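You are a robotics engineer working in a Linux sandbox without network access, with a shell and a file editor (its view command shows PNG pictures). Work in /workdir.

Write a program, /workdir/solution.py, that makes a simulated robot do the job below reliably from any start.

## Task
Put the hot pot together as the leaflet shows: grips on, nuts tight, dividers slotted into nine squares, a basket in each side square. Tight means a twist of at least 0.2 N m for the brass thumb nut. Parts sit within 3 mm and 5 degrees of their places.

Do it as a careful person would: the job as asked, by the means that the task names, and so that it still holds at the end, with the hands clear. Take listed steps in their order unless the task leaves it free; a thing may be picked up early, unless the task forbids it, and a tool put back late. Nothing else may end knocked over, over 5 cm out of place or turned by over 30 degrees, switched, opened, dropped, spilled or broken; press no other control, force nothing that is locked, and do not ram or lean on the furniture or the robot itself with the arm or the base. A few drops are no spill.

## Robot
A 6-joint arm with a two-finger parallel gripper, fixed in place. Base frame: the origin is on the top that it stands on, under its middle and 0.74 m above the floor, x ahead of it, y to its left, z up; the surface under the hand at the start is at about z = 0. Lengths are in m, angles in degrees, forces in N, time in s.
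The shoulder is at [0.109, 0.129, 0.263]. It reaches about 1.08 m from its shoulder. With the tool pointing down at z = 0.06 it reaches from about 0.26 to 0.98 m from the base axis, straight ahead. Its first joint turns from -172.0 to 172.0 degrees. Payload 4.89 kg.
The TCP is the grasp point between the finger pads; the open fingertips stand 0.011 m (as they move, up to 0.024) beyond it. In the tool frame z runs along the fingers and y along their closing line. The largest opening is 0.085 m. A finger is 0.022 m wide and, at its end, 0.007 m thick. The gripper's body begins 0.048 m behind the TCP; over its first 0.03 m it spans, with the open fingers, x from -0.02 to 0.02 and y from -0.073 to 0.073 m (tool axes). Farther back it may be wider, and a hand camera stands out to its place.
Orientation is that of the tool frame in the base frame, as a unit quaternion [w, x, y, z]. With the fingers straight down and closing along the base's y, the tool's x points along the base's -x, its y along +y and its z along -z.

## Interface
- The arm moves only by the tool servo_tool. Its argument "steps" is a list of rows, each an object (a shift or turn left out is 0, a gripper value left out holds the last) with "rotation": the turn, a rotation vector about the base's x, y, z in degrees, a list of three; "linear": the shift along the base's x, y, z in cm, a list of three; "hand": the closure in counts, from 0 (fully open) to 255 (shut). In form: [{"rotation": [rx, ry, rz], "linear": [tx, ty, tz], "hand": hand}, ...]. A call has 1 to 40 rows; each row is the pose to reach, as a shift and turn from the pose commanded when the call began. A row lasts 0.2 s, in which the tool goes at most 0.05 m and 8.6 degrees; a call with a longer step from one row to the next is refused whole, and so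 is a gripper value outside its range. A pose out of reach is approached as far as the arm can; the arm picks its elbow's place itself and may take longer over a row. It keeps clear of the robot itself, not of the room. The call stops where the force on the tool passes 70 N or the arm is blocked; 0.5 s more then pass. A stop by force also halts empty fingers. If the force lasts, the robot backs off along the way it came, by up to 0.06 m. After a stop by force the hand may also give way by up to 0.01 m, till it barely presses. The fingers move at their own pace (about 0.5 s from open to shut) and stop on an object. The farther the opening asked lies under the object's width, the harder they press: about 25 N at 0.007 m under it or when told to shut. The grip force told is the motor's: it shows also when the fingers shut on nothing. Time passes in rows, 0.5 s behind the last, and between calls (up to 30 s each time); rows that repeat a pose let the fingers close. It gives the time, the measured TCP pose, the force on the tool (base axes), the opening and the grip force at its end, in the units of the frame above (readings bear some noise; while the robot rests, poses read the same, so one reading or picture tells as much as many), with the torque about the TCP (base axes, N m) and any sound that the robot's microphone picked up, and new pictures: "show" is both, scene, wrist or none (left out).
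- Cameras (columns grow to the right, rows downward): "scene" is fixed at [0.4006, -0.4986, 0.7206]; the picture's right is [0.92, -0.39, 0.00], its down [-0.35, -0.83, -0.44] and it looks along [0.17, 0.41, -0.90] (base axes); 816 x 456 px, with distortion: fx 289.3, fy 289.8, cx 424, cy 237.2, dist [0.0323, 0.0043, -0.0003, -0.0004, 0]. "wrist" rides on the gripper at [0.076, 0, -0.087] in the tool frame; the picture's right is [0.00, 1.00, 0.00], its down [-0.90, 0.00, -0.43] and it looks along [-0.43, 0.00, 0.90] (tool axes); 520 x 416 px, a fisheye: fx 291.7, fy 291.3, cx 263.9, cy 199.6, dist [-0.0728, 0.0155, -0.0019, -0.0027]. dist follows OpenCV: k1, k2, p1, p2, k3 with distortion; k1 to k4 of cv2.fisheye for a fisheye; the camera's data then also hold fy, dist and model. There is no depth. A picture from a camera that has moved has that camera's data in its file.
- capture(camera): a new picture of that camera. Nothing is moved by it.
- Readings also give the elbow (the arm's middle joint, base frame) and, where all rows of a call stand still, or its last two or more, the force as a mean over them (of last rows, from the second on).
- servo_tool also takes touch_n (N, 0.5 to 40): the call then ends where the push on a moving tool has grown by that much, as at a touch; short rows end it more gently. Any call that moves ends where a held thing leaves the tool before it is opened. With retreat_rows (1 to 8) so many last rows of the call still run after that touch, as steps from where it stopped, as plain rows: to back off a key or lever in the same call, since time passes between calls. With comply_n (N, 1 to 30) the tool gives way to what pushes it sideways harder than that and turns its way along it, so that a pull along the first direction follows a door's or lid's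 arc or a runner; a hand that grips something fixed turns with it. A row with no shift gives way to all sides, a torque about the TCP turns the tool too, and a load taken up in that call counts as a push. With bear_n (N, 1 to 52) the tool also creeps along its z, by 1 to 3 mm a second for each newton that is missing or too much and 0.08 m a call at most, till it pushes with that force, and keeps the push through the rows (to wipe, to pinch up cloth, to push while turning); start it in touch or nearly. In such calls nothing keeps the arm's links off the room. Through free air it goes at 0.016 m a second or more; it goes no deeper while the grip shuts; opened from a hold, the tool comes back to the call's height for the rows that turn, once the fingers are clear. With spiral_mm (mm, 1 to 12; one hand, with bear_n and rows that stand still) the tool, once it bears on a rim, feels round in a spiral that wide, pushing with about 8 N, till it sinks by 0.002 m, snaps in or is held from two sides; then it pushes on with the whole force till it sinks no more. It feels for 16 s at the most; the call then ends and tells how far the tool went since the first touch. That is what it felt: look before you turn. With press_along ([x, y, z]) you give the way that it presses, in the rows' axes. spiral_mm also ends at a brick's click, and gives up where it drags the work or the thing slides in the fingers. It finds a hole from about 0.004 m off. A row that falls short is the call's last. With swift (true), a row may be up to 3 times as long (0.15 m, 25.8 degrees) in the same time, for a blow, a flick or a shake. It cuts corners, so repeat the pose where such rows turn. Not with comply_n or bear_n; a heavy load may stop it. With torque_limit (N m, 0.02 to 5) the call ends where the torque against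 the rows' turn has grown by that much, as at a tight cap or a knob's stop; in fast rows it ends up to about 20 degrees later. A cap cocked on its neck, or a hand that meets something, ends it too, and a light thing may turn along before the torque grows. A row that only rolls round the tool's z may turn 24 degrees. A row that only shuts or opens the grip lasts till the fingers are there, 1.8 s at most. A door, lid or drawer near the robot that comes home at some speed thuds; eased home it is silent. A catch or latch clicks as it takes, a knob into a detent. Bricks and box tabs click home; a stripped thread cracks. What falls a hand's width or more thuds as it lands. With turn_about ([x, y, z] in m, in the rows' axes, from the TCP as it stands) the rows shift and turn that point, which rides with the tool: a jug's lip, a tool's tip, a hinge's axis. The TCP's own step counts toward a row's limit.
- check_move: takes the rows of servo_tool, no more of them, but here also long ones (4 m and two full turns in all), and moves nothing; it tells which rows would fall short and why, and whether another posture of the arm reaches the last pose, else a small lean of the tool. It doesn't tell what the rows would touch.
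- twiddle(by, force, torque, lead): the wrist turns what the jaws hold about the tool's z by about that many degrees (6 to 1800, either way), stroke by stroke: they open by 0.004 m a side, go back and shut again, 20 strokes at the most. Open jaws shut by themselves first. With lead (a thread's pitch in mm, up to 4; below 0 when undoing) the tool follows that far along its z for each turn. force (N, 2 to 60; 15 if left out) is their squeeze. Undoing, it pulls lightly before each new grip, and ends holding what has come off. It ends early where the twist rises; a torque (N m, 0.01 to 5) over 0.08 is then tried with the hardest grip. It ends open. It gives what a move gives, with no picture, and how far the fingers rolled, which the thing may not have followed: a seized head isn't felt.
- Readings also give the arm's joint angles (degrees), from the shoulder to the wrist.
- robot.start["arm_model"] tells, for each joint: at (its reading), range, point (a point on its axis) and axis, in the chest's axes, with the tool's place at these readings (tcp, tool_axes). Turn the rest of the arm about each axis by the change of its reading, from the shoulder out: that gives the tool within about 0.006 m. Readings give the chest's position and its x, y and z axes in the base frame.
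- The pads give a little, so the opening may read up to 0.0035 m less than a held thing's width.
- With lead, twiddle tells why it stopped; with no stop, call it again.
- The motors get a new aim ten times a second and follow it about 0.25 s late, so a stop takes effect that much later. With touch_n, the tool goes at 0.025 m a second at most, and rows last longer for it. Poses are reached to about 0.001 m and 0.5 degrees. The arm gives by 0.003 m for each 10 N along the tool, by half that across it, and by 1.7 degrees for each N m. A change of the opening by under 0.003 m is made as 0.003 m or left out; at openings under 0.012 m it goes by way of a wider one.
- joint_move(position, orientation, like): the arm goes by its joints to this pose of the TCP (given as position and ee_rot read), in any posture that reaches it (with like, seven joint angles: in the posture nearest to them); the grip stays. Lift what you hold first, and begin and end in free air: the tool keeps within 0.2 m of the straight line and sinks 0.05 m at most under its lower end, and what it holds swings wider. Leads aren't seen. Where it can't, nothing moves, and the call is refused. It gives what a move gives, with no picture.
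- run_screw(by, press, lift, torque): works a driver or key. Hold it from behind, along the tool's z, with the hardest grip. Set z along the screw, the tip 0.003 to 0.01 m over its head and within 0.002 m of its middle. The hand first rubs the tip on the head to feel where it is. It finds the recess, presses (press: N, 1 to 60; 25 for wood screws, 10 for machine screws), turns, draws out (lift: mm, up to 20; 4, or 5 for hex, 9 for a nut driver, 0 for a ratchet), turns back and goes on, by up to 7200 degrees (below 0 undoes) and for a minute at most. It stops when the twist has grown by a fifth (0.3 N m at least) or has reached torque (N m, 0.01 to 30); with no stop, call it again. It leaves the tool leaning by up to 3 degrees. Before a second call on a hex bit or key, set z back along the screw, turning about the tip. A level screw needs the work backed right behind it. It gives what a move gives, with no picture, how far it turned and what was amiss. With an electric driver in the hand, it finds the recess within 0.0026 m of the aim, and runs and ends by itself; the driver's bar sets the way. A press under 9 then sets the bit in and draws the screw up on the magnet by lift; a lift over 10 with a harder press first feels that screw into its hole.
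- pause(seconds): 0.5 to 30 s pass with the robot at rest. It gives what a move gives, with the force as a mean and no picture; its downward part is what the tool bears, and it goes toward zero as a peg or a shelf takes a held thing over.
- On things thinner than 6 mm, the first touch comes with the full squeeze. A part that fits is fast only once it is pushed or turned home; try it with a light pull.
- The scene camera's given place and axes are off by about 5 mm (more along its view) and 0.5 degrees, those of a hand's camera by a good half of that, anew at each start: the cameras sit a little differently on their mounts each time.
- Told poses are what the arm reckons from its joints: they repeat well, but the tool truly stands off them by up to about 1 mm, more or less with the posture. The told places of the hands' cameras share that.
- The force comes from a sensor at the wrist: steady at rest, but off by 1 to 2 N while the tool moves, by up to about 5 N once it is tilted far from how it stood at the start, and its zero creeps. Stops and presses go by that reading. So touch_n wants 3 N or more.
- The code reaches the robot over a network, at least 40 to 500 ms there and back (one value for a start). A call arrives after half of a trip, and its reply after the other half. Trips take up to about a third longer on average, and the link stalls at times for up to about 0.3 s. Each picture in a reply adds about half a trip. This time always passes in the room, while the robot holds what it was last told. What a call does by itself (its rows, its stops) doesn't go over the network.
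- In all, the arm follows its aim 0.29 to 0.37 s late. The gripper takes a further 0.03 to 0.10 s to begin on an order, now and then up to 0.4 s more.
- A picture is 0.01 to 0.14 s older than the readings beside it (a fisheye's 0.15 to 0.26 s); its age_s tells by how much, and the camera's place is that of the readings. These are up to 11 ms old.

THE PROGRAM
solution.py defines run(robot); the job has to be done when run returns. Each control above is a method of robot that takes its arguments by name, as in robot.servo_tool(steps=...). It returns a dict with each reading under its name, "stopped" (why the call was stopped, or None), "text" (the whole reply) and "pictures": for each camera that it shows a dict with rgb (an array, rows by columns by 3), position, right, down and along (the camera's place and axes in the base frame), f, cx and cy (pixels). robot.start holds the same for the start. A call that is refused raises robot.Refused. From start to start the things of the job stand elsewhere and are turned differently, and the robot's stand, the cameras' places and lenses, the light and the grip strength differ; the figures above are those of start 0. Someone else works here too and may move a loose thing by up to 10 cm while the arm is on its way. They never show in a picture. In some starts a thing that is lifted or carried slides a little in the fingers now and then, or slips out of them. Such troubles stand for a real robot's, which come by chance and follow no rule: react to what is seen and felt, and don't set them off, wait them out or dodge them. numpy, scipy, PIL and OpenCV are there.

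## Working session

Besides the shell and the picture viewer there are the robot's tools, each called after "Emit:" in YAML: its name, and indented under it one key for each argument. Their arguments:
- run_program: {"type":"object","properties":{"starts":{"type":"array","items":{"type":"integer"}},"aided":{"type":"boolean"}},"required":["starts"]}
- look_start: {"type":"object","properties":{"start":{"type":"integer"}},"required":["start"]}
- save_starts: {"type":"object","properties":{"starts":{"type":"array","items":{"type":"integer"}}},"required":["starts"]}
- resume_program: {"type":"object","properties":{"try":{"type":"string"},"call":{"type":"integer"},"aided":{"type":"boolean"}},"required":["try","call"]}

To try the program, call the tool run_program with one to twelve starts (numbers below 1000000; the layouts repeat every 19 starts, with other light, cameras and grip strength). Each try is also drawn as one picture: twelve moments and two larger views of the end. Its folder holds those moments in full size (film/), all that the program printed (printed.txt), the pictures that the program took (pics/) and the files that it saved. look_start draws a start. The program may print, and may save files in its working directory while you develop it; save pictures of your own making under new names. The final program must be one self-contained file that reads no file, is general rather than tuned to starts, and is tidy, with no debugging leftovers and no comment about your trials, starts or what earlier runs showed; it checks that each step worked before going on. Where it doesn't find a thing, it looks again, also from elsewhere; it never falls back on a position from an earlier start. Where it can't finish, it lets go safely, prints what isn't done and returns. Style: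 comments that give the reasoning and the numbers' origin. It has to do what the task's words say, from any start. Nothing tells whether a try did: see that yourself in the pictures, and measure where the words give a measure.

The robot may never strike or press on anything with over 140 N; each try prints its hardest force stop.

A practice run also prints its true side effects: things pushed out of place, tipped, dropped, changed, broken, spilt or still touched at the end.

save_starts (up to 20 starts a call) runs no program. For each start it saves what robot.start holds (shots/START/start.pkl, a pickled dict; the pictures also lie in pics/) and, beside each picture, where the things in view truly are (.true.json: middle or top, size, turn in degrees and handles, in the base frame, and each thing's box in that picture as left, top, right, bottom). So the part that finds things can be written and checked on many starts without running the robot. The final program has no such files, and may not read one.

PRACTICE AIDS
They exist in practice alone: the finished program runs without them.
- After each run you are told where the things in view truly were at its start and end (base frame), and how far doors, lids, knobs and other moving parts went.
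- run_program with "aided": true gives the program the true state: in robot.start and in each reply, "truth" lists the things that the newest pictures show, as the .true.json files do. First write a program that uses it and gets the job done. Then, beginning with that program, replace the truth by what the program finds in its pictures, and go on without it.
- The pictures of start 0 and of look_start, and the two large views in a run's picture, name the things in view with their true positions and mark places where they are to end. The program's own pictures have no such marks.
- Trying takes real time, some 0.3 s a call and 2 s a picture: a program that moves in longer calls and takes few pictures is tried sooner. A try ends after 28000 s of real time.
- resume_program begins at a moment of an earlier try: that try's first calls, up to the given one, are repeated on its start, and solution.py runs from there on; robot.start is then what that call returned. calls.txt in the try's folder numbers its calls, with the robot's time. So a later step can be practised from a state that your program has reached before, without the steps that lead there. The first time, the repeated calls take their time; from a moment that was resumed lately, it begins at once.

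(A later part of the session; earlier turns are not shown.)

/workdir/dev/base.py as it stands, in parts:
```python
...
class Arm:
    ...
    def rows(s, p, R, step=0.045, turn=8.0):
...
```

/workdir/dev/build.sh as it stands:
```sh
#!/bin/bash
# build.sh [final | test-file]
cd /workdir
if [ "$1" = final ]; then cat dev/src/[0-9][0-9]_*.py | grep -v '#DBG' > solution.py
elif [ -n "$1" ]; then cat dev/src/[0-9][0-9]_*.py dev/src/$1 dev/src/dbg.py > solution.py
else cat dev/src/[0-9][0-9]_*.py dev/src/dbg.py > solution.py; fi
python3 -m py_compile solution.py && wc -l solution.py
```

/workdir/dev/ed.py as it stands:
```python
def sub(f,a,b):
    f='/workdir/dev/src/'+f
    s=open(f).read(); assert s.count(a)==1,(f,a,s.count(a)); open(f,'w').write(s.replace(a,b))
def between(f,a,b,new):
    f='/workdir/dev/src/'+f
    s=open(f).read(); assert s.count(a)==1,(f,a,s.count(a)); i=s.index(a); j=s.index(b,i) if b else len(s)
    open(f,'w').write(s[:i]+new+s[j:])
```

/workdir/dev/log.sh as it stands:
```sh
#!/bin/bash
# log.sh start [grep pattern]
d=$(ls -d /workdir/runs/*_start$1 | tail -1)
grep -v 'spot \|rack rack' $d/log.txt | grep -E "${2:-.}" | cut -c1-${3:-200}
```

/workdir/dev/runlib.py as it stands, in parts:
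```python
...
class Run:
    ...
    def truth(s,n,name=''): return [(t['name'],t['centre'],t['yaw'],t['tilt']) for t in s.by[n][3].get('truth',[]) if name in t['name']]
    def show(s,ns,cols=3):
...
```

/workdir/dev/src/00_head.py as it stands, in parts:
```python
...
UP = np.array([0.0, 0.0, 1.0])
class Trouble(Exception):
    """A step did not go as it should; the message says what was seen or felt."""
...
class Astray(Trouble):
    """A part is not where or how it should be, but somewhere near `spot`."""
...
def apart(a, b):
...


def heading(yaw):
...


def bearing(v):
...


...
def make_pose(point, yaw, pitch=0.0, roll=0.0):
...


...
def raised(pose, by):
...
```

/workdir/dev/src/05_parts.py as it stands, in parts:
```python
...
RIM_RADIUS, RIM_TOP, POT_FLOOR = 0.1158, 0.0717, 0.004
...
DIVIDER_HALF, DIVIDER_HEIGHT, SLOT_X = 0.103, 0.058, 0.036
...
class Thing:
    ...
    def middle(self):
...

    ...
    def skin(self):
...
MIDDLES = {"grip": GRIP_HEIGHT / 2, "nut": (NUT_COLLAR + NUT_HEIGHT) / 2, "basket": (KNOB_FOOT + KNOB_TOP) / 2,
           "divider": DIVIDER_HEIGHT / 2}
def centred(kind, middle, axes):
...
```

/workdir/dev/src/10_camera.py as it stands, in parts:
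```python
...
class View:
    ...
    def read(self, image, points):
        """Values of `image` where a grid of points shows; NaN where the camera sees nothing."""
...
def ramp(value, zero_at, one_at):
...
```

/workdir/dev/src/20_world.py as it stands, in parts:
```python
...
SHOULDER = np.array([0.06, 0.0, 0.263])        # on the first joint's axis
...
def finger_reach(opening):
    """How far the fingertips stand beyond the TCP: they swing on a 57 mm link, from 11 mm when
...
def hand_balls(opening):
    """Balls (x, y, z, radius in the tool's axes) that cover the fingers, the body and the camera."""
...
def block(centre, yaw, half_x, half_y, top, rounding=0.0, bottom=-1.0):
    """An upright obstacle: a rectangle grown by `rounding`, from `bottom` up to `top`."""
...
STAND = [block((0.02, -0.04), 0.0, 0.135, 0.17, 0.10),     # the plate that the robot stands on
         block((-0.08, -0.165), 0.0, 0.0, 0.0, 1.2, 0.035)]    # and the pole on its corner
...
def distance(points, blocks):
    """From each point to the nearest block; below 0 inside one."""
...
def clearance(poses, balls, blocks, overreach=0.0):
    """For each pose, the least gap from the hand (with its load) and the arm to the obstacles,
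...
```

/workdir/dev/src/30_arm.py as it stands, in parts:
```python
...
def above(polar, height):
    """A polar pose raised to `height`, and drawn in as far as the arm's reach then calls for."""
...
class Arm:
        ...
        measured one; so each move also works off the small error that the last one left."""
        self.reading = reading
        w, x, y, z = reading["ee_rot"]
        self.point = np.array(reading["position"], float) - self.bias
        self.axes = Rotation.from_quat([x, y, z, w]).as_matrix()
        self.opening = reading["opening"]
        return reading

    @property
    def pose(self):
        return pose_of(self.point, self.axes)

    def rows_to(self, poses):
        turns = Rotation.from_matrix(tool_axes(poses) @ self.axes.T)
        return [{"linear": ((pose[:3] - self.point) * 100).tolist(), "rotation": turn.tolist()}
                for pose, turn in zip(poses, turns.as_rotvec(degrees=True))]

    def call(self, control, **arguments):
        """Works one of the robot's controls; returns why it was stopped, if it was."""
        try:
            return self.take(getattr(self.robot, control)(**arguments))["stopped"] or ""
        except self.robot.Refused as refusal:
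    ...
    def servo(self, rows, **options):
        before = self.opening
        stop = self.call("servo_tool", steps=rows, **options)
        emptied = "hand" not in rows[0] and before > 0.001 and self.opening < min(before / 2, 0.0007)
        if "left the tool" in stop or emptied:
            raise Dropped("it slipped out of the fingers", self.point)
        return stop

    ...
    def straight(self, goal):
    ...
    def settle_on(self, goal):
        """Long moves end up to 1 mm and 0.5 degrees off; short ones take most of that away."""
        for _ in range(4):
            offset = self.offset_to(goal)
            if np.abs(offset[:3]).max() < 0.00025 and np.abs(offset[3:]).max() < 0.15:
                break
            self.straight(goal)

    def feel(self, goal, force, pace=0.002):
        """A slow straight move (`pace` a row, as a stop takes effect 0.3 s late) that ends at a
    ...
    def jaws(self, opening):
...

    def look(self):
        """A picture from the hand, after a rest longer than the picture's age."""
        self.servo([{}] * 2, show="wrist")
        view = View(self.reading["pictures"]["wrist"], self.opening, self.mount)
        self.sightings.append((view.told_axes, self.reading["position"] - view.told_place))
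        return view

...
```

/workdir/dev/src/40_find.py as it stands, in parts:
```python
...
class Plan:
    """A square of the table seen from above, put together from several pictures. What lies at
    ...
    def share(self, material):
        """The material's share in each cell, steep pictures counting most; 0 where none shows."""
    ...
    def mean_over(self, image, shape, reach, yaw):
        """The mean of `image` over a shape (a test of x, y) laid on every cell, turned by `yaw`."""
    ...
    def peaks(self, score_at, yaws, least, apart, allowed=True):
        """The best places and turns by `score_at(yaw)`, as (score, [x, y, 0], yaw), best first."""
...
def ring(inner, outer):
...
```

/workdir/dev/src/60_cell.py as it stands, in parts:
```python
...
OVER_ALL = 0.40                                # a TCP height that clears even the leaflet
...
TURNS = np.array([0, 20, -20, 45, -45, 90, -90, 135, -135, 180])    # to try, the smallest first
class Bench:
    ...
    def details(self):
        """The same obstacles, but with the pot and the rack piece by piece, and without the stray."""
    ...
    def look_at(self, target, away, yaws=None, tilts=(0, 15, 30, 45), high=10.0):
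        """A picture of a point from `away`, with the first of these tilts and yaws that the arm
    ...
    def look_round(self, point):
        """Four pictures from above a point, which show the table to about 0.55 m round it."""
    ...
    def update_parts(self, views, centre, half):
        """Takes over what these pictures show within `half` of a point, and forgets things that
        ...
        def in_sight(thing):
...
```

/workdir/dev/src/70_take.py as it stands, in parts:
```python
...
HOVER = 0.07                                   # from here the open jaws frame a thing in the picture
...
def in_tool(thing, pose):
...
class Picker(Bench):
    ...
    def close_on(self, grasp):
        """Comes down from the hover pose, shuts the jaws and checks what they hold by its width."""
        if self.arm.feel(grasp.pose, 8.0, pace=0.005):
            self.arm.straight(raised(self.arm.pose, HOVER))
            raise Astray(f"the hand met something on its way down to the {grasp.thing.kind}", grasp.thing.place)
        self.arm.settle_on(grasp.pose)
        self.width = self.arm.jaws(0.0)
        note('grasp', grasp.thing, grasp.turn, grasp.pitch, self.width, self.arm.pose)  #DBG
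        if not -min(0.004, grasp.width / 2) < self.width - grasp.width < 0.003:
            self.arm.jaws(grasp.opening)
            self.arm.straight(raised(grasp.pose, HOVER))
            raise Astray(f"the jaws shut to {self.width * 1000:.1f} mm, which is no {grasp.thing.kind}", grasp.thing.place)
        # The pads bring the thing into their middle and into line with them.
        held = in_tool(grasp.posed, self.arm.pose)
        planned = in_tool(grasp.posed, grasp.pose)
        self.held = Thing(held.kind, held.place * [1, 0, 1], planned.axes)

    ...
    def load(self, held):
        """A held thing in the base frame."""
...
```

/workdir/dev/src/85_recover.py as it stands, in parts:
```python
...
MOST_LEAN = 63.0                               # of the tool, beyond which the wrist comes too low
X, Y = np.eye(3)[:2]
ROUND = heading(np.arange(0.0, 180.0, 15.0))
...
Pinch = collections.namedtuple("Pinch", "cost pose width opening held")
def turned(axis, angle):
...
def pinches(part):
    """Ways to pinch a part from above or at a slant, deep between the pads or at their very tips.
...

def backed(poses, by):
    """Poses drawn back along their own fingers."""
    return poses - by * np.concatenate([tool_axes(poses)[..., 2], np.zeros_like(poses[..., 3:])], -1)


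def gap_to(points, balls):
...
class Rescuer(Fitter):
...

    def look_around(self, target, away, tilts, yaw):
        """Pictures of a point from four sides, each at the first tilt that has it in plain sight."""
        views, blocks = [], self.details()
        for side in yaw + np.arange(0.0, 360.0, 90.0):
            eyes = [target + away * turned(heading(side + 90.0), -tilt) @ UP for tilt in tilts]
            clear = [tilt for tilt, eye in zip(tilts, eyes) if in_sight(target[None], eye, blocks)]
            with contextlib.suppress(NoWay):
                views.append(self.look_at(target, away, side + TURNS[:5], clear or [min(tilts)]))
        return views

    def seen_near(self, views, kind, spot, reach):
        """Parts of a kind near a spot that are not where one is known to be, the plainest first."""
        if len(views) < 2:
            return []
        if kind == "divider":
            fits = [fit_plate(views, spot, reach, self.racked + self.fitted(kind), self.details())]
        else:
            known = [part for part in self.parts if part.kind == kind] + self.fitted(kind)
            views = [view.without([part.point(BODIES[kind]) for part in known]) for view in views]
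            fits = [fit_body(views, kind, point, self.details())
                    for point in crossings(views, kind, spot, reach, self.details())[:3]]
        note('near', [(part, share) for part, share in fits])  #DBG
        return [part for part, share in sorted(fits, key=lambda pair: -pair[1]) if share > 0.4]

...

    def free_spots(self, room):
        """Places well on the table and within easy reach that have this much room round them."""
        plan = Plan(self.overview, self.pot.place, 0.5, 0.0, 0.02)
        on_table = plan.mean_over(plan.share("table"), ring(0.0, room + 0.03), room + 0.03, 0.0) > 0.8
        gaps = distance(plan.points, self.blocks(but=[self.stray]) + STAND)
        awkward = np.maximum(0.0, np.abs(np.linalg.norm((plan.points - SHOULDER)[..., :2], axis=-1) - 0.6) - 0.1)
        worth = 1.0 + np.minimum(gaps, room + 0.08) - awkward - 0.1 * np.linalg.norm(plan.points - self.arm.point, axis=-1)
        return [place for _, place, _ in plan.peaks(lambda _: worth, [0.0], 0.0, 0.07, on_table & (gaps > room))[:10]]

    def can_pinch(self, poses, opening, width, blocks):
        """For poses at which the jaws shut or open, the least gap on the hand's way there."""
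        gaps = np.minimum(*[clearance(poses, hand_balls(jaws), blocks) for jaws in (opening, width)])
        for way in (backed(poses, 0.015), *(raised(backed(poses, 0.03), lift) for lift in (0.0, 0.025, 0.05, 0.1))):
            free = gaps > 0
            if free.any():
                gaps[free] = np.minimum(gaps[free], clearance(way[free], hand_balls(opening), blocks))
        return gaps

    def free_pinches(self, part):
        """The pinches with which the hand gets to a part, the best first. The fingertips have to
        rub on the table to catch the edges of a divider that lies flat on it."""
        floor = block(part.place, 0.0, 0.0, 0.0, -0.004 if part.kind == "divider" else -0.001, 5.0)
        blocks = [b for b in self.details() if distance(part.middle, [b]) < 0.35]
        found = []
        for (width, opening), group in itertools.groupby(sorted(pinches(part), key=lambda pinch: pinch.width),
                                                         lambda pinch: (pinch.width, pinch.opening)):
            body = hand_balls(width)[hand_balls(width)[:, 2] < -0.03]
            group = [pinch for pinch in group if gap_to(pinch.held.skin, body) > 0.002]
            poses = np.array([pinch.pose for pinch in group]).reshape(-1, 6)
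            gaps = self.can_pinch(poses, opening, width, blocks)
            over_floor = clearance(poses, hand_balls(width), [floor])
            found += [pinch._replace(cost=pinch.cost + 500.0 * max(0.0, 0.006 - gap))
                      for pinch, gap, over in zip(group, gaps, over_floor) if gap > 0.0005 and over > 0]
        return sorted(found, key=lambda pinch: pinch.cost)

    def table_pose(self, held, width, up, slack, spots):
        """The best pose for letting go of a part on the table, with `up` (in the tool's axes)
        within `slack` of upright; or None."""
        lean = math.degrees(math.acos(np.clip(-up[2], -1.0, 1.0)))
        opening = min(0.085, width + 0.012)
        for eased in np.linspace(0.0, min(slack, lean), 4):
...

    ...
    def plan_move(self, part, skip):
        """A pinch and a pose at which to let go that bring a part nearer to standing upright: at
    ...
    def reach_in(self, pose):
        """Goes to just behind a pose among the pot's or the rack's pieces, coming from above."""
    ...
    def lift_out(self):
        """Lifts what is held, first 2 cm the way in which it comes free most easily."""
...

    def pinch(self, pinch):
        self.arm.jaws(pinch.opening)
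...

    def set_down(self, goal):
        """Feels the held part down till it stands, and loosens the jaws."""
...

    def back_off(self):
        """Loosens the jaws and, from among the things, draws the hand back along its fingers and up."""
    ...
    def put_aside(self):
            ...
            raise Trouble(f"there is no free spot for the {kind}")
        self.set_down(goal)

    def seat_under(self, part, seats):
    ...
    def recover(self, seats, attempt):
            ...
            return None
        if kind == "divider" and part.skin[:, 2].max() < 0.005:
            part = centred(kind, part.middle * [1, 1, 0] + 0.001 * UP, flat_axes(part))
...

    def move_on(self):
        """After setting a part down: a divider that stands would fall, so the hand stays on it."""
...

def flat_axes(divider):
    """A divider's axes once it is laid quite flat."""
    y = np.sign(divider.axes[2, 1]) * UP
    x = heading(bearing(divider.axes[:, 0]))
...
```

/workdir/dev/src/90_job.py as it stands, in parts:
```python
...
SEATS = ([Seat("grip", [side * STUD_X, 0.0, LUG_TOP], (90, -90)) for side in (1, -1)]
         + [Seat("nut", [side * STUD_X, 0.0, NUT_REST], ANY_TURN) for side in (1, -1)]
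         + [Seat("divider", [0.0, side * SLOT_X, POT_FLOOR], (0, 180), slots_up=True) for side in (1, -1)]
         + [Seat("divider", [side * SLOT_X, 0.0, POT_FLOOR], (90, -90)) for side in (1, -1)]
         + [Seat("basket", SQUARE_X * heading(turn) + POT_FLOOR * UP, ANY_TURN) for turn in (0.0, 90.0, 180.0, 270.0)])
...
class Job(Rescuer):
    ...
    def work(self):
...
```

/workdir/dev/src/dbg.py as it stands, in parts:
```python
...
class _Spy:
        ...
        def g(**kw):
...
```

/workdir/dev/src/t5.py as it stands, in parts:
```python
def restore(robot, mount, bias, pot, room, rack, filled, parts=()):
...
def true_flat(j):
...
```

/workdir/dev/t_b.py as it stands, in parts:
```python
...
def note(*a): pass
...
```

```bash
cd /workdir/dev; cat > /tmp/e1.py <<'EOF'
exec(open('/workdir/dev/ed.py').read())
sub('30_arm.py','''        before = self.opening
        stop = self.call("servo_tool", steps=rows, **options)
        emptied = "hand" not in rows[0] and before > 0.001 and self.opening < min(before / 2, 0.0007)
        if "left the tool" in stop or emptied:
''','''        held = self.holds and "hand" not in rows[0]
        stop = self.call("servo_tool", steps=rows, **options)
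        if "left the tool" in stop or (held and not self.holds):
''')
sub('30_arm.py','''    def rows_to(self, poses):''','''    @property
    def holds(self):
        """Whether the jaws press on something; the thinnest thing, a divider, reads about 1.5 mm."""
        return self.reading["grip_force"] > 3.0 and self.opening > 0.0007

    def rows_to(self, poses):''')
sub('30_arm.py','''    def look(self):''','''    def shut_on(self, width, over):
        """Shuts the jaws and tells whether they stop on a thing this wide, or up to `over` wider.
        The fingertips swing down as they shut, and would ram the table if they missed a wide
        thing; so there they are only sent a little under its width."""
        self.jaws(width - 0.003 if width > 0.04 else 0.0)
        note('shut', width, self.opening, self.reading['grip_force'], self.pose, self.reading['ft_force'])  #DBG
        return self.holds and -min(0.004, width / 2) < self.opening - width < over

    def look(self):''')
sub('30_arm.py','''        """Long moves end up to 1 mm and 0.5 degrees off; short ones take most of that away."""''','''        """Each move ends up to 1 mm and 0.5 degrees off, so it is repeated for a better end."""''')
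between('70_take.py','''        self.width = self.arm.jaws(0.0)
''','''        # The pads bring''','''        if not self.arm.shut_on(grasp.width, over=0.003):
            width = self.arm.opening
            self.arm.jaws(grasp.opening)
            self.arm.straight(raised(grasp.pose, HOVER))
            raise Astray(f"the jaws shut to {width * 1000:.1f} mm, which is no {grasp.thing.kind}", grasp.thing.place)
        note('grasp', grasp.thing, grasp.turn, grasp.pitch)  #DBG
        self.width = self.arm.opening
''')

# recovery
sub('85_recover.py','''def backed(poses, by):''','''def edge_pinches(divider):
    """A divider that lies flat stands only 2 mm proud. The fingertips catch its edges if they come
    straight down, near its middle and barely open; these poses have them level with its face."""
    found = []
    for x, turn in itertools.product((0.0, 0.02, -0.02), (0.0, 180.0)):
        point = divider.point([x, 0.0, MIDDLES["divider"]]) + (finger_reach(DIVIDER_HEIGHT) + 0.001) * UP
        pose = make_pose(point, bearing(divider.axes[:, 0]) + turn)
        found.append(Pinch(50.0 * abs(x), pose, DIVIDER_HEIGHT, DIVIDER_HEIGHT + 0.006,
                           in_tool(divider, raised(pose, -0.002))))
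    return found


def backed(poses, by):''')
between('85_recover.py','''    def look_around(self''','''    def seen_near''','''    def look_around(self, target, away, tilts, yaw):
        """Pictures of a point from four sides, each at the first tilt that has it in plain sight.
        For sides that the arm can't get to, those between them stand in, and last the view from above."""
        views, blocks = [], self.details()
        for side, choice in [*itertools.product(yaw + np.array([0, 90, 180, 270, 315, 225, 135, 45]), [tilts]), (yaw, [0])]:
            eyes = [target + away * turned(heading(side + 90.0), -tilt) @ UP for tilt in choice]
            clear = [tilt for tilt, eye in zip(choice, eyes) if in_sight(target[None], eye, blocks)]
            with contextlib.suppress(NoWay):
                views.append(self.look_at(target, away, side + TURNS[:3 if any(choice) else None], clear or [min(choice)]))
            if len(views) == 4:
                break
        return views

''')
between('85_recover.py','''    def free_spots(self''','''    def can_pinch''','''    def table_round(self, centre, half, radius):
        """A coarse plan of the table, and for each cell the table's share within `radius` of it."""
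        plan = Plan(self.overview, centre, half + radius, 0.0, 0.02)
        return plan, plan.mean_over(plan.share("table"), ring(0.0, radius), radius, 0.0)

    def free_spots(self, room):
        """Places well on the table that have this much room round them. The arm gets round a spot
        most easily at about 0.6 m from its first joint, and not too far right, where the pole is."""
        plan, table = self.table_round(self.pot.place, 0.4, room + 0.05)
        gaps, out = distance(plan.points, self.blocks(but=[self.stray]) + STAND), plan.points - SHOULDER
        awkward = (np.maximum(0.0, np.abs(np.linalg.norm(out[..., :2], axis=-1) - 0.6) - 0.1)
                   + 0.2 * ramp(bearing(out), -55.0, -100.0) + 0.1 * np.linalg.norm(plan.points - self.arm.point, axis=-1))
        worth = 1.0 + np.minimum(gaps, room + 0.06) - awkward
        return [place for _, place, _ in plan.peaks(lambda _: worth, [0.0], 0.0, 0.07, (table > 0.75) & (gaps > room))[:10]]

''')
between('85_recover.py','''    def free_pinches(self''','''    def table_pose''','''    def lies_flat(self, part):
        floor = POT_FLOOR if apart(part.middle, self.pot.place) < RIM_RADIUS else 0.0
        return part.kind == "divider" and part.skin[:, 2].max() < floor + 0.005

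    def laid_flat(self, divider):
        floor = POT_FLOOR if apart(divider.middle, self.pot.place) < RIM_RADIUS else 0.0
        x, y = heading(bearing(divider.axes[:, 0])), np.sign(divider.axes[2, 1]) * UP
        return centred("divider", np.array([*divider.middle[:2], floor + 0.001]), np.column_stack([x, y, np.cross(x, y)]))

    def free_pinches(self, part):
        """The pinches with which the hand gets to a part, the best first."""
        floor = block(part.place, 0.0, 0.0, 0.0, -0.001, 5.0)
        blocks = [b for b in self.details() if distance(part.middle, [b]) < 0.35]
        options = edge_pinches(part) if self.lies_flat(part) else pinches(part)
        found = []
        for (width, opening), group in itertools.groupby(sorted(options, key=lambda pinch: pinch.width),
                                                         lambda pinch: (pinch.width, pinch.opening)):
            body = hand_balls(width)[hand_balls(width)[:, 2] < -0.03]
            group = [pinch for pinch in group if gap_to(pinch.held.skin, body) > 0.002]
            poses = np.array([pinch.pose for pinch in group]).reshape(-1, 6)
            gaps = self.can_pinch(poses, opening, width, blocks)
            over_floor = clearance(poses, hand_balls(width), [floor])
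            found += [pinch._replace(cost=pinch.cost + 500.0 * max(0.0, 0.006 - gap))
                      for pinch, gap, over in zip(group, gaps, over_floor) if gap > 0.0005 and over > 0]
        return sorted(found, key=lambda pinch: pinch.cost)

''')
between('85_recover.py','''    def pinch(self, pinch):''','''    def set_down''','''    def skim(self):
        """Finds the surface below by touch and holds the fingertips 1.3 mm over it, which is what
        they sink by as they shut on a flat divider. Higher they miss it, and lower they ride up."""
        start = self.arm.pose
        if not self.arm.feel(raised(start, -0.008), 3.0, pace=0.001):
            raise Trouble("nothing is felt under the divider")
        goal = make_pose([*start[:2], self.arm.point[2] + 0.0013], *start[3:])
        note('skim', goal)  #DBG
        for _ in range(12):
            self.arm.straight(goal)
            if abs(self.arm.point[2] - goal[2]) < 0.0003 and apart(self.arm.point, goal) < 0.0007:
                break

    def pinch(self, pinch, flat):
        self.arm.jaws(pinch.opening)
        self.reach_in(pinch.pose)
        self.arm.feel(pinch.pose, 6.0)
        if np.linalg.norm(self.arm.point - pinch.pose[:3]) > 0.004:
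            raise Trouble("the fingers met something short of the part")
        if flat:
            self.skim()
        note('pinch', pinch.pose, pinch.width, pinch.held.place * 1e3)  #DBG
        if not self.arm.shut_on(pinch.width, over=0.008):
            raise Trouble(f"the jaws shut to {self.arm.opening * 1000:.1f} mm, which is no {pinch.held.kind}")
        self.width, self.held = pinch.width, pinch.held
        self.lift_out()
        self.stray = self.lost = None

    def plan_drag(self, divider):
        """Where to set the fingertips on a flat divider, and the shortest way to slide it so that
        its edges can be pinched."""
        blocks = [b for b in self.details() if distance(divider.middle, [b]) < 0.45]
        taps = np.array([make_pose(divider.point([x, 0.0, MIDDLES["divider"]]) + (finger_reach(DRAG_OPENING) + 0.003) * UP,
                                   bearing(divider.axes[:, 0]) + turn)
                         for x in (0.0, 0.025, -0.025, 0.05, -0.05, 0.07, -0.07) for turn in (90, -90, 0, 180)])
        taps = taps[self.can_pinch(taps, DRAG_OPENING, DRAG_OPENING, blocks) > 0.002]
        plan, table = self.table_round(divider.middle, 0.16, 0.06)
        least = min(0.004, distance(divider.skin, blocks).min() - 0.001)
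        for way in sorted((plan.points[table > 0.4] - divider.middle) * [1, 1, 0], key=np.linalg.norm):
            steps = np.linspace(0.1, 1.0, 10)[:, None] * way
            if distance(divider.skin + steps[:, None], blocks).min() < least:
                continue
            if any(pinch.cost < 0.5 for pinch in self.free_pinches(Thing("divider", divider.place + way, divider.axes))):
                for tap in taps:
                    if self.can_pinch(tap + np.pad(steps, ((0, 0), (0, 3))), DRAG_OPENING, DRAG_OPENING, blocks).min() > 0.002:
                        return tap, way
        raise Trouble("the divider cannot be slid into the open")

    def drag(self, tap, way):
        """The pads hold better on the steel than that does on the table."""
        self.arm.jaws(DRAG_OPENING)
        self.reach_in(tap)
        self.arm.feel(raised(tap, -0.008), 4.0)
        steps = np.linspace(0.0, 1.0, math.ceil(np.linalg.norm(way) / 0.006) + 2)[:, None] * way
        self.lost = self.lost + way
        self.arm.servo(self.arm.rows_to(self.arm.pose + np.pad(steps, ((0, 0), (0, 3)))), bear_n=8.0)
        note('dragged', way * 1e3, self.arm.pose, self.arm.reading['ft_force'])  #DBG
        self.stray = None
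        self.back_off()

''')
between('85_recover.py','''        if kind == "divider" and part.skin''','''        self.set_down(goal)
        self.move_on()''','''        flat = self.lies_flat(part)
        if flat:
            part = self.laid_flat(part)
            if not self.free_pinches(part):
                self.drag(*self.plan_drag(part))
                return None
        pinch, goal = self.plan_move(part, attempt)
        self.pinch(pinch, flat)
''')
between('85_recover.py','''

def flat_axes(divider):''',None,'''

''')
sub('85_recover.py','''X, Y = np.eye(3)[:2]''','''DRAG_OPENING = 0.03                            # two fingertips this far apart keep a thing from turning
X, Y = np.eye(3)[:2]''')
EOF
python3 /tmp/e1.py; tail -c 200 src/85_recover.py; grep -h "grasp divider" /workdir/runs/024_*/log.txt | awk '{print $10}' | sort -n | sed -n '1p;$p'; grep -h "grasp divider" /workdir/runs/024_*/log.txt | head -3
python3 - <<'EOF'
import pickle,glob,numpy as np
for f in sorted(glob.glob('/workdir/runs/024_*/calls.pkl'))+sorted(glob.glob('/workdir/runs/023_*/calls.pkl')):
    c=pickle.load(open(f,'rb')); shut=False; g=[];o=[]; free=[]
    for n,name,kw,r in c:
        if name=='twiddle': shut=False
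        if name=='servo_tool' and 'hand' in kw['steps'][0]: shut=kw['steps'][0]['hand']>254
        if 'grip_force' in r:
            if shut and r['opening']>0.0007: g.append(r['grip_force']); o.append(r['opening'])
            elif not shut and r['grip_force']>2.5: free.append((n,name,r['grip_force'],r['opening']))
    print(f[14:26], np.round(np.percentile(g,[0,5,50]),1) if g else None, min(o) if o else None, free[:6])
EOF
```

```text
a divider that stands would fall, so the hand stays on it."""
        if self.stray.kind == "divider" and self.stray.tilt < 5:
            self.take_anew()
        else:
            self.back_off()


-25
-20
[215 796.2] grasp divider[918.6,-212.7,10.0 yaw 77.50 tilt 0.0,0.0] 180 -20 0.0019 [   0.92   -0.22    0.07 -102.2   -19.88    0.08]
[241 859.8] grasp divider[879.6,-204.0,10.0 yaw 77.50 tilt 0.0,0.0] 180 -20 0.0019 [   0.88   -0.21    0.07 -102.84  -19.93   -0.14]
[286 984.3] grasp divider[840.4,-195.8,10.0 yaw 77.50 tilt 0.0,0.0] 180 -20 0.0019 [   0.84   -0.2     0.07 -102.17  -19.74   -0.11]
024_start57/ [23.1 23.7 24.2] 0.0019 []
024_start58/ [33.2 33.6 39.8] 0.002 []
024_start59/ [19.6 19.9 25.6] 0.0021 []
024_start60/ [22.1 22.8 28.7] 0.002 []
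024_start61/ [25.3 25.5 25.9] 0.0252 []
024_start62/ [35.  35.4 41.2] 0.002 []
024_start63/ [15.9 16.2 21.7] 0.002 []
024_start64/ [16.4 17.  22.7] 0.002 []
024_start65/ [28.4 28.7 34.7] 0.0019 []
024_start66/ None None []
023_start16/ [17.4 17.9 23.5] 0.0019 []
023_start38/ [23.4 23.6 24.1] 0.002 []
```

```bash
cd /workdir/dev; python3 - <<'EOF'
exec(open('/workdir/dev/ed.py').read())
sub('85_recover.py','np.linspace(0.0, 1.0, math.ceil(np.linalg.norm(way) / 0.006) + 2)[:, None] * way','np.linspace(0.0, 1.0, 30)[:, None] * way')
EOF
cat src/t_state.py > src/t5.py; cat >> src/t5.py <<'EOF'
def run(robot):
    j = restore(robot, [2.2,0.68,3.49,-0.1501,0.0253,-0.3448], [-0.72,0.45], (583,-310,0.3), [(555,-505,-84),(553,-735,-90.5)], (859,-200,77.5), 7)
    a = j.arm; a.straight(raised(a.pose, 0.05)); a.look(); print(true_flat(j))
    c = true_flat(j)[0][0]
    a.jaws(0.085); j.overview = j.look_round(j.pot.place + OVER_ALL * UP); j.update_parts(j.overview, j.pot.place, 0.62)
    j.lost = np.array([c[0] + 0.03, c[1], 0.1])
    del SEATS[8:]
    try: j.work()
    except Trouble as t: print('END', t)
EOF
./build.sh t5.py
```

```text
2528 solution.py
```

Emit:
resume_program:
  try: "024_start57"
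  call: 936
  aided: true

```text
start 57: the program ran to its end; ended at 3525 s after 480 calls; force stops 0; side effects: divider is still touched; picture: runs/029_start57/film.png
truly, at the start (base frame, m): hot pot middle [0.58, -0.306, 0.042], turned -180.0 degrees; divider middle [0.918, -0.213, 0.039], turned -102.0 degrees; divider middle [0.879, -0.204, 0.039], turned -102.0 degrees; divider middle [0.839, -0.196, 0.039], turned -102.0 degrees; divider middle [0.8, -0.187, 0.039], turned -102.0 degrees; dipping basket middle [0.574, -0.111, 0.055], turned 140.0 degrees; dipping basket middle [0.094, -0.444, 0.055], turned -120.0 degrees; dipping basket middle [0.324, -0.289, 0.055], turned -45.0 degrees; dipping basket middle [0.225, -0.304, 0.055], turned 6.0 degrees; wooden grip middle [0.235, -0.521, 0.007], turned 116.0 degrees; wooden grip middle [0.415, -0.047, 0.007], turned 61.0 degrees; brass thumb nut middle [0.366, -0.424, 0.007], turned -165.0 degrees; brass thumb nut middle [0.283, -0.404, 0.007], turned -81.0 degrees
truly, at the end (base frame, m): hot pot middle [0.57, -0.324, 0.042], turned 171.0 degrees; divider middle [0.576, -0.289, 0.033], turned 171.0 degrees; divider middle [0.565, -0.357, 0.033], turned 169.0 degrees; divider middle [0.606, -0.329, 0.033], turned -99.0 degrees; divider middle [0.534, -0.318, 0.117], turned 81.0 degrees; dipping basket middle [0.574, -0.111, 0.055], turned 140.0 degrees; dipping basket middle [0.094, -0.444, 0.055], turned -120.0 degrees; dipping basket middle [0.324, -0.289, 0.055], turned -45.0 degrees; dipping basket middle [0.225, -0.304, 0.055], turned 6.0 degrees; wooden grip middle [0.426, -0.302, 0.065], turned 170.0 degrees; wooden grip middle [0.714, -0.347, 0.065], turned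 -9.0 degrees; brass thumb nut middle [0.425, -0.301, 0.079], turned -167.0 degrees; brass thumb nut middle [0.714, -0.347, 0.079], turned -67.0 degrees; leaflet middle [0.567, -0.599, 0.133], turned -175.0 degrees; divider rack middle [0.859, -0.2, 0.014], turned 167.0 degrees
[([0.734, 0.046, 0.001], -60.0, 90)]
Setback: the jaws shut to 0.0 mm, which is no divider
Setback: the jaws shut to 0.0 mm, which is no divider
Setback: the divider does not go into its place
Setback: the divider does not go into its place
Setback: the divider does not go into its place
Setback: the divider does not go into its place
Setback: the divider does not go into its place
Setback: the divider does not go into its place
Setback: the divider does not go into its place
END too many setbacks
```

```bash
cd /workdir/dev; ./log.sh 57 . 230 | head -75
```

```text
[11 2360.1] == divider False [0.764 0.046 0.1  ]
[14 2367.7] pot pot with two grips[583.4,-309.8,0.1 yaw 0.39 tilt 0.0,0.0] 1 [0.446  0.1563 0.0797]
[23 2393.0] plate divider[760.1,60.7,1.2 yaw -239.05 tilt -0.0,-57.3] 89.11 (0.5251 0.5589 0.5953 0.7796 0.7866) 0.8055 0.6895 0.004957
[23 2393.0] near ((divider[760.1,60.7,1.2 yaw -239.05 tilt -0.0,-57.3] 0.8055))
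[32 2420.0] plate divider[759.8,60.6,1.9 yaw -62.16 tilt -0.0,-57.3] 90.53 (0.3153 0.3251 0.5057 0.7591 0.7717) 0.7948 0.7313 -0.002685
[32 2420.0] near ((divider[759.8,60.6,1.9 yaw -62.16 tilt -0.0,-57.3] 0.7948))
[32 2420.0] located divider[709.5,31.8,1.4 yaw -242.16 tilt -0.0,57.3] 89.47
[32 2420.0] stage 1 6 2
[42 2449.4]   STOP servo_tool stopped in row 6: touch (0.7342 0.0467 0.0178) (0.7 -1 1.9) 0.064
[42 2449.4] skim [  0.73   0.05   0.02 119.59  -0.35   0.07]
[43 2451.0] pinch [  0.73   0.05   0.02 119.74   0.     0.  ] 0.058 [-0.   29.   17.82]
[44 2452.8] shut 0.058 0.0579 17.5 [  0.73   0.05   0.02 120.15  -0.26   0.02] (1.1 -0.3 1)
[44 2452.8] lift [ 0.  0. 20.]
[51 2477.3]   STOP servo_tool stopped in row 13: touch (0.5822 -0.2058 0.0892) (1.2 -0.4 1.2) 0.0579
[51 2477.3] lowered -1.32 (1.2 -0.4 1.2)
[51 2477.3] set down [   0.58   -0.21    0.09 -179.54   -0.      0.11] -1.32
[56 2486.2] == divider False [ 0.5829 -0.2062  0.0714]
[59 2490.9] pot pot with two grips[583.8,-310.9,0.0 yaw 0.24 tilt 0.0,0.0] 0.6418 [ 0.3378 -1.0103  0.0347]
[67 2509.9] plate divider[558.2,-507.1,0.6 yaw -174.75 tilt -1.8,38.0] 41.65 (0.4901 0.4998 0.5145 0.5169 0.5488) 0.5572 0.009287 0.008804
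[67 2509.9] near ((divider[558.2,-507.1,0.6 yaw -174.75 tilt -1.8,38.0] 0.5572))
[76 2537.2] plate divider[567.0,-502.2,5.3 yaw -174.75 tilt 0.5,4.2] 4.233 (0.4096 0.4327 0.4369 0.4896 0.596) 0.6033 0.005803 -0.000495
[76 2537.2] near ((divider[567.0,-502.2,5.3 yaw -174.75 tilt 0.5,4.2] 0.6033))
[76 2537.2] located divider[567.1,-497.9,63.1 yaw 5.25 tilt 0.5,-4.2] 175.8
[76 2537.2] stage 2 546 6
[84 2560.9] pinch [ 0.57 -0.5   0.07  5.21 -0.47  4.21] 0.002 [ 0.    0.   10.02]
[85 2562.5] shut 0.002 0 24.5 [ 0.57 -0.5   0.07  4.93 -0.07  4.24] (0.4 -0.4 0.8)
[85 2562.5] TROUBLE the jaws shut to 0.0 mm, which is no divider
[85 2562.5] == divider True [ 0.5671 -0.5001  0.0342]
[88 2568.2] == divider False [ 0.5671 -0.5001  0.0342]
[91 2573.7] pot pot with two grips[584.1,-310.1,0.1 yaw 0.31 tilt 0.0,-0.0] 0.6667 [0.2678 0.7224 0.0696]
[100 2599.2] plate divider[602.8,-498.7,4.2 yaw -174.61 tilt 0.6,0.3] 0.668 (0.4963 0.5026 0.5031 0.5294 0.5467) 0.571 -0.106 -0.004303
[100 2599.2] near ((divider[603.4,-498.4,62.2 yaw 5.39 tilt 0.6,-0.3] 0.571))
[109 2624.6] plate divider[586.4,-500.2,5.0 yaw -174.72 tilt 0.1,-0.0] 0.0952 (0.4841 0.4931 0.4942 0.5171 0.6052) 0.607 -0.05411 -0.06194
[109 2624.6] near ((divider[586.4,-500.2,5.0 yaw -174.72 tilt 0.1,-0.0] 0.607))
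[109 2624.6] located divider[586.5,-500.2,63.0 yaw 5.28 tilt 0.1,0.0] 179.9
[109 2624.6] stage 2 381 6
[117 2648.6] pinch [   0.59   -0.49    0.08 -174.72    0.09  -14.98] 0.002 [ 0.    0.   16.02]
[118 2650.2] shut 0.002 0 22.4 [   0.59   -0.49    0.08 -175.07    0.31  -15.18] (0 -0.7 1)
[118 2650.2] TROUBLE the jaws shut to 0.0 mm, which is no divider
[118 2650.2] == divider True [ 0.5865 -0.5002  0.034 ]
[121 2655.9] == divider False [ 0.5865 -0.5002  0.034 ]
[124 2661.2] pot pot with two grips[583.9,-310.6,0.0 yaw 0.23 tilt 0.0,0.0] 0.6667 [-0.1664 -0.4778  0.0177]
[132 2680.6] plate divider[583.0,-233.9,71.6 yaw -75.62 tilt 0.4,-57.3] 89.89 (0.5173 0.5537 0.5562 0.586 0.6119) 0.6125 0.0002862 0.2889
[132 2680.6] near ((divider[583.2,-175.9,71.7 yaw -255.62 tilt 0.4,57.3] 0.6125))
[141 2707.9] plate divider[582.7,-177.0,71.7 yaw -164.51 tilt -0.1,-57.3] 89.75 (0.3038 0.3101 0.3847 0.7491 0.7665) 0.7922 0.6964 -0.000272
[141 2707.9] near ((divider[582.7,-177.0,71.7 yaw -164.51 tilt -0.1,-57.3] 0.7922))
[141 2707.9] located divider[583.1,-235.0,72.0 yaw 15.49 tilt -0.1,57.3] 90.25
[141 2707.9] stage 0 179 5
[145 2722.7] pinch [  0.66  -0.17   0.08 -12.75  -7.31  61.08] 0.002 [54.16  0.   84.36]
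[146 2724.2] shut 0.002 0.008 30.3 [  0.66  -0.17   0.08 -13.32  -6.49  62.27] (-1.1 -1.7 8.7)
[146 2724.2] lift [ -0. -12.  16.]
[154 2745.0]   STOP servo_tool stopped in row 13: touch (0.5495 0.0678 0.0684) (0.4 -1.1 0.3) 0.0019
[154 2745.0] lowered 0.929 (0.4 -1.1 0.3)
[154 2745.0] set down [  0.55   0.07   0.07  40.4  -15.27  -0.11] 0.929
[158 2751.0] anew -18.87 0.1426
[164 2760.1] shut 0.002 0.0019 23.5 [  0.5    0.02   0.06  40.16 -24.86   0.39] (0.9 -1.6 -0.1)
[164 2760.1] grasp divider[493.5,19.3,0.0 yaw -139.63 tilt 0.0,0.0] 180 -25
[165 2762.0] == divider False None
[167 2766.6] pot pot with two grips[583.7,-310.3,0.1 yaw 0.37 tilt 0.0,-0.0] 0.9904 [-0.2199  0.329   0.1479]
[172 2778.9]   STOP servo_tool stopped in row 27: touch (0.5469 -0.3052 0.089) (-0.3 -1.3 1.9) 0.0019
[172 2778.9] lowered 28.41 (-0.3 -1.3 1.9)
[173 2780.3]   STOP servo_tool stopped in row 4: touch (0.547 -0.305 0.0888) (-0.3 -1.3 1.5) 0.0019
[173 2780.3] lowered 28.21 (-0.3 -1.3 1.5)
[176 2785.8] pot pot with two grips[583.7,-310.1,-0.0 yaw 0.43 tilt 0.0,0.0] 1 [ 0.0619  0.2215 -0.0305]
[178 2789.6] pot pot with two grips[583.7,-310.1,0.2 yaw 0.47 tilt 0.0,-0.0] 0.9888 [-0.0762 -0.0035  0.1813]
[183 2802.0]   STOP servo_tool stopped in row 27: touch (0.5469 -0.3047 0.0889) (0.1 -1.4 1.7) 0.0019
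[183 2802.0] lowered 28.31 (0.1 -1.4 1.7)
[184 2803.3]   STOP servo_tool stopped in row 3: touch (0.5471 -0.305 0.0891) (-0.3 -1.1 1.2) 0.0019
[184 2803.3] lowered 28.51 (-0.3 -1.1 1.2)
[185 2820.6] spiral [-1.29 -0.03 26.51] [ 2.67  0.06 -0.57]
[187 2823.6]   STOP servo_tool stopped in row 3: touch (0.5456 -0.3047 0.087) (1 -1.5 1.6) 0.0019
[187 2823.6] lowered 26.41 (1 -1.5 1.6)
[190 2829.1] pot pot with two grips[582.9,-311.7,-0.0 yaw -1.18 tilt 0.0,0.0] 1 [-0.79 -1.59 -0.03]
[192 2832.9] pot pot with two grips[582.6,-311.7,0.1 yaw -1.20 tilt -0.0,-0.0] 1 [-0.2532 -0.0114  0.1359]
[197 2845.6]   STOP servo_tool stopped in row 27: touch (0.546 -0.3049 0.0871) (0 -1.6 1.3) 0.0019
```

```bash
cd /workdir/dev; python3 - <<'EOF'
exec(open('/workdir/dev/runlib.py').read())
r=Run('029_start57')
print(sorted(r.png)[:60])
r.show([n for n in r.png if n in (61,63,65,67,158,167)],3)
print(r.truth(158,'divider'))
EOF
```

```text
[2, 5, 7, 9, 11, 14, 16, 19, 21, 23, 25, 27, 30, 32, 59, 61, 63, 65, 67, 69, 72, 74, 76, 91, 93, 95, 98, 100, 102, 104, 106, 109, 124, 126, 128, 130, 132, 134, 137, 139, 141, 158, 167, 176, 178, 190, 192, 212, 221, 223, 225, 237, 239, 259, 268, 270, 272, 284, 286, 307]
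[('divider', [0.583, -0.274, 0.033], -179.0, 0), ('divider', [0.584, -0.343, 0.033], 179.0, 0), ('divider', [0.619, -0.309, 0.033], -89.0, 180), ('divider', [0.491, 0.022, 0.029], 40.0, 174), ('divider rack', [0.859, -0.2, 0.014], 167.0, 0)]
```

View /workdir/v/a.png

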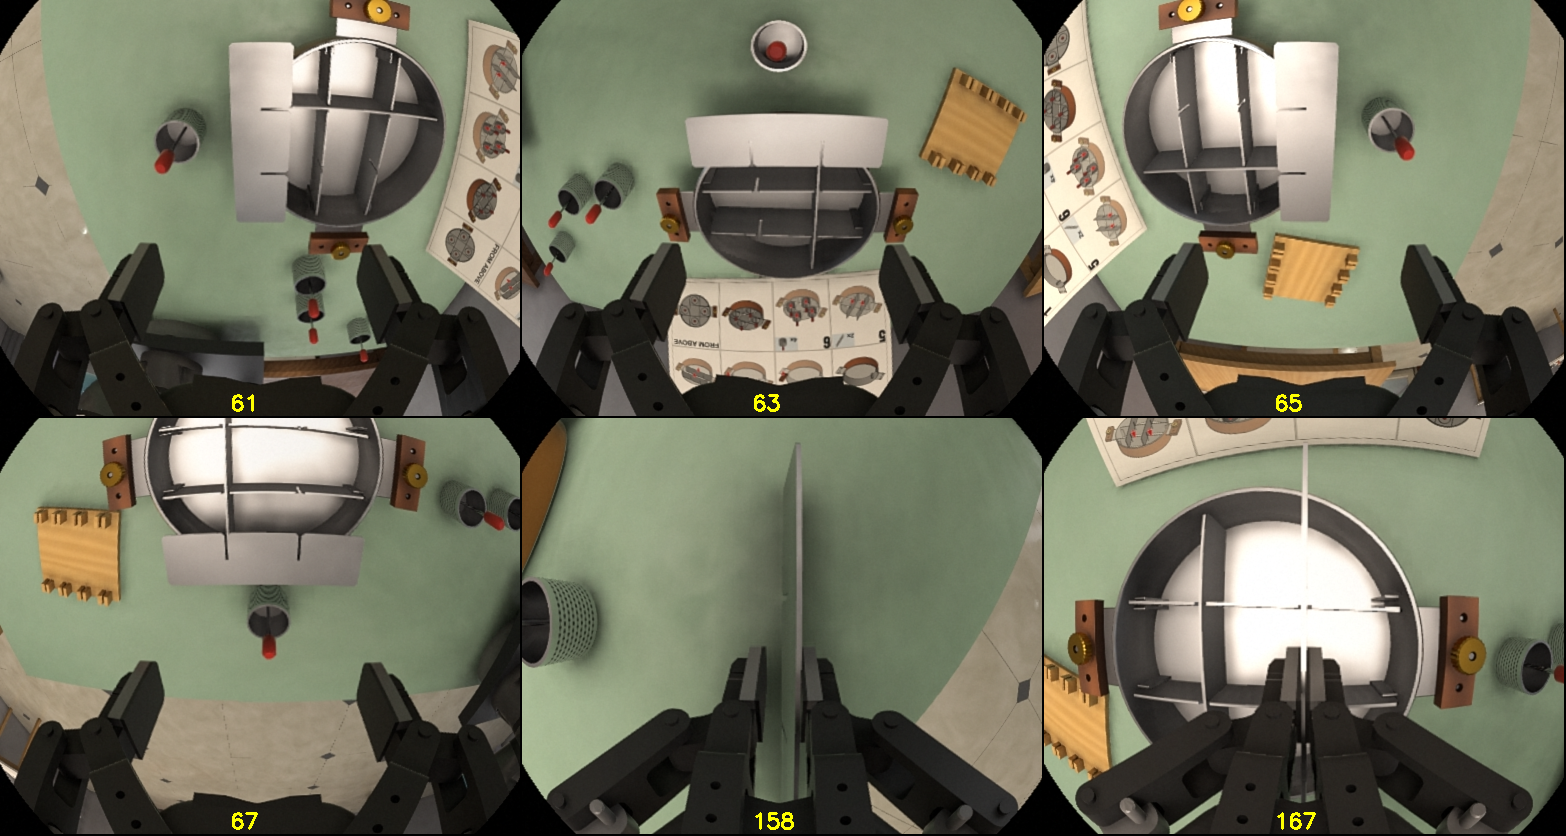

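```bash
cd /workdir/dev; ls -t *.py | head -30; ls /workdir/runs | cut -c1-3 | uniq -c | tail -32 | tr '\n' ' '; grep -h " plate " /workdir/runs/0{1,2}*/log.txt | awk '{print $(NF-2)}' | sort -n | tr '\n' ' '
```

```text
t_b.py
t_a.py
spirals.py
t_route.py
plan.py
t_slot.py
lib.py
runlib.py
t_wall2.py
t_wall.py
t_fallen.py
drops.py
moved.py
slides.py
ed.py
t_cal.py
t_div.py
t_shape2.py
t_shape.py
t_fit.py
t_col.py
t_cls.py
t_pot.py
lay.py
rect3.py
cam.py
e5.py
base.py
e6.py
above.py
      1 002       1 003       1 004       1 005       1 006       1 007       1 008       1 009      10 010       9 011       7 012       1 013       1 014       1 015       2 016       1 017      12 018       6 019       6 020      10 021       4 022       2 023      10 024       1 025       1 026       1 027       1 028       1 029 0.5572 0.571 0.5795 0.6033 0.607 0.612 0.6125 0.6546 0.655 0.7227 0.7234 0.7254 0.7298 0.7311 0.7356 0.7379 0.739 0.7399 0.7922 0.7948 0.8055 0.806 0.8168 0.8169 0.8177 0.8206 0.8274 0.8288 
```

```bash
cd /workdir/dev; cat t_fallen.py lib.py; grep -H " plate " /workdir/runs/0{1,2}*/log.txt | awk '$(NF-2)<0.7' | cut -c14-200
```

```text
exec(open('/workdir/dev/drops.py').read().split("if __name__")[0])
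def note(*a): NOTES.append(a)
NOTES=[]
def world(d):
    r=d['run']; T={}
    for n in r.png:
        if n<=max(d['ns']):
            for t in r.by[n][3].get('truth',[]):
                if t['name'] in('hot pot','divider rack'): T[t['name']]=t
    L=open(f'/workdir/runs/{r.run}/log.txt').read()
    x,y,_,yaw=map(float,re.search(r'calib pot\[([-\d.]+),([-\d.]+),([-\d.]+) yaw ([-\d.]+)',L).groups())
    pot=upright('pot',[x/1e3,y/1e3,0],yaw); t=T['divider rack']; rack=upright('rack',t['centre'][:2]+[0],t['yaw']+90)
    known={k:[] for k in NAME}
    for n in d['ns']:
        for t in r.by[n][3]['truth']:
            for k,name in NAME.items():
                if t['name']==name and t['centre']!=d['true']['centre'] and apart(t['centre'],d['true']['centre'])>0.004 and min(t['tilt'],180-t['tilt'])<7 and not any(apart(t['centre'],o.place)<0.004 for o in known[k]):
                    known[k].append(upright(k,t['centre'][:2]+[t['foot_top_z'][0]],t['yaw']))
    blocks=details_of(pot)+details_of(rack)+[b for k in known for o in known[k] for b in blocks_of(o)]
    return pot,rack,known,blocks
def draw(r,n,part,h=110):
    v=r.view(n); im=cv2.imread(r.png[n]); im=cv2.copyMakeBorder(im,300,300,300,300,0)
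    pts=part.point(np.vstack([DIVIDER_RIM[0],[[s*SLOT_X,0,0.064] for s in(1,-1)]])) if part.kind=='divider' else part.skin
    for u in v.project(pts): cv2.circle(im,tuple((u+300).round().astype(int)),1,(0,255,255),-1)
    u=(v.project(part.middle)+300).astype(int).clip(h,700)
    return cv2.resize(im[u[1]-h:u[1]+h,u[0]-h:u[0]+h],(220,220))
if __name__=='__main__':
    D=drops(sys.argv[1]); ims=[]
    for i,d in enumerate(D):
        if d['kind'] not in sys.argv[2:] or not d['true']: continue
        r=d['run']; views=[r.view(n) for n in d['ns']]; pot,rack,known,blocks=world(d); t0=time.time(); NOTES.clear(); kind=d['kind']; t=d['true']
        if kind=='divider':
            part,q=fit_plate(views,d['stop'],0.25,known[kind],blocks); c=part.middle
            print(i,((c-t['centre'])*1e3).round(0),'tilt',round(part.tilt),t['tilt'],'q',round(q,2),np.round(NOTES[-1][3],2),np.round(NOTES[-1][5:],2),round(time.time()-t0,1))
            ims+=[draw(r,n,part) for n in d['ns']]
        else:
            views=[v.without([o.point(BODIES[kind]) for o in known[kind]]) for v in views]
            C=crossings(views,kind,d['stop'],0.3,blocks)[:3]
            F=[(fit_body(views,kind,p,blocks),NOTES[-1] if NOTES else None) for p in C]; F.sort(key=lambda f:-f[0][1]+(9 if f[0][0] is None or apart(f[0][0].middle,t['centre'])>0.06 else 0))
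            if not F or F[0][0][0] is None: print(i,kind,'none'); continue
            (part,q),nt=F[0]; c=part.point([0,0,{'nut':.007,'grip':.007,'basket':.055}[kind]])
            print(i,kind,((c-t['centre'])*1e3).round(0),'tilt',round(part.tilt),t['tilt'],'q',np.round([f[0][1] for f in F][:4],2),len(F),nt[3:],round(time.time()-t0,1))
    if ims: tile(ims,8)
import glob,json,pickle,os,re,time,sys
for f in sorted(glob.glob('/workdir/dev/src/[0-8][0-9]_*.py')): exec(compile(open(f).read(),f,'exec'))
np.set_printoptions(precision=4,suppress=True,linewidth=200)
def pic_of(png):
    d=json.load(open(png[:-4]+'.json')); d['rgb']=cv2.imread(png)[:,:,::-1].copy(); return d
def view_of(png,opening=0.085,mount=np.zeros(6)): return View(pic_of(png),opening,mount)
def pics(run,cam='wrist'): return sorted(glob.glob(f'/workdir/runs/{run}/pics/*_{cam}.png'),key=lambda p:int(os.path.basename(p).split('_')[0]))
def truth(start):
    out={}
    for f in glob.glob(f'/workdir/shots/{start%19}/pics/*.true.json'):
        for t in json.load(open(f))['things']:
            l=out.setdefault(t['name'],[])
            if not any(np.hypot(t['centre'][0]-u[0],t['centre'][1]-u[1])<0.01 for u in l): l.append([*t['centre'],t['yaw'],t['tilt']])
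    return out
def tile(ims,cols,out='/workdir/v/a.png'):
    H=max(i.shape[0] for i in ims);W=max(i.shape[1] for i in ims)
    ims=[cv2.copyMakeBorder(np.ascontiguousarray(i if i.ndim==3 else np.dstack([i]*3)).astype(np.uint8),0,H-i.shape[0]+2,0,W-i.shape[1]+2,0) for i in ims]
    while len(ims)%cols: ims.append(ims[0]*0)
    cv2.imwrite(out,np.vstack([np.hstack(ims[i:i+cols]) for i in range(0,len(ims),cols)]))
/022_start9/log.txt:[218 846.6] plate divider[316.3,155.3,64.2 yaw 43.57 tilt 1.1,-0.0] 178.9 (0.5278 0.5375 0.5402 0.5616 0.6088) 0.612 -0.02806 0.2852
/022_start9/log.txt:[229 879.1] plate divider[316.4,154.6,8.6 yaw 43.44 tilt 0.1,-0.6] 0.5589 (0.4437 0.486 0.531 0.6274 0.6404) 0.6546 0.6085 0.01056
/023_start16/log.txt:[299 997.4] plate divider[293.0,826.5,67.5 yaw -182.75 tilt 0.4,-0.7] 179.2 (0.5932 0.5955 0.623 0.6298 0.6358) 0.655 0.1254 0.05433
/023_start16/log.txt:[308 1023.1] plate divider[293.9,828.0,7.8 yaw -182.42 tilt 0.1,1.9] 1.953 (0.4758 0.4888 0.5057 0.5336 0.5443) 0.5795 -0.004269 0.239
/029_start57/log.txt:[67 2509.9] plate divider[558.2,-507.1,0.6 yaw -174.75 tilt -1.8,38.0] 41.65 (0.4901 0.4998 0.5145 0.5169 0.5488) 0.5572 0.009287 0.008804
/029_start57/log.txt:[76 2537.2] plate divider[567.0,-502.2,5.3 yaw -174.75 tilt 0.5,4.2] 4.233 (0.4096 0.4327 0.4369 0.4896 0.596) 0.6033 0.005803 -0.000495
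/029_start57/log.txt:[100 2599.2] plate divider[602.8,-498.7,4.2 yaw -174.61 tilt 0.6,0.3] 0.668 (0.4963 0.5026 0.5031 0.5294 0.5467) 0.571 -0.106 -0.004303
/029_start57/log.txt:[109 2624.6] plate divider[586.4,-500.2,5.0 yaw -174.72 tilt 0.1,-0.0] 0.0952 (0.4841 0.4931 0.4942 0.5171 0.6052) 0.607 -0.05411 -0.06194
/029_start57/log.txt:[132 2680.6] plate divider[583.0,-233.9,71.6 yaw -75.62 tilt 0.4,-57.3] 89.89 (0.5173 0.5537 0.5562 0.586 0.6119) 0.6125 0.0002862 0.2889
```

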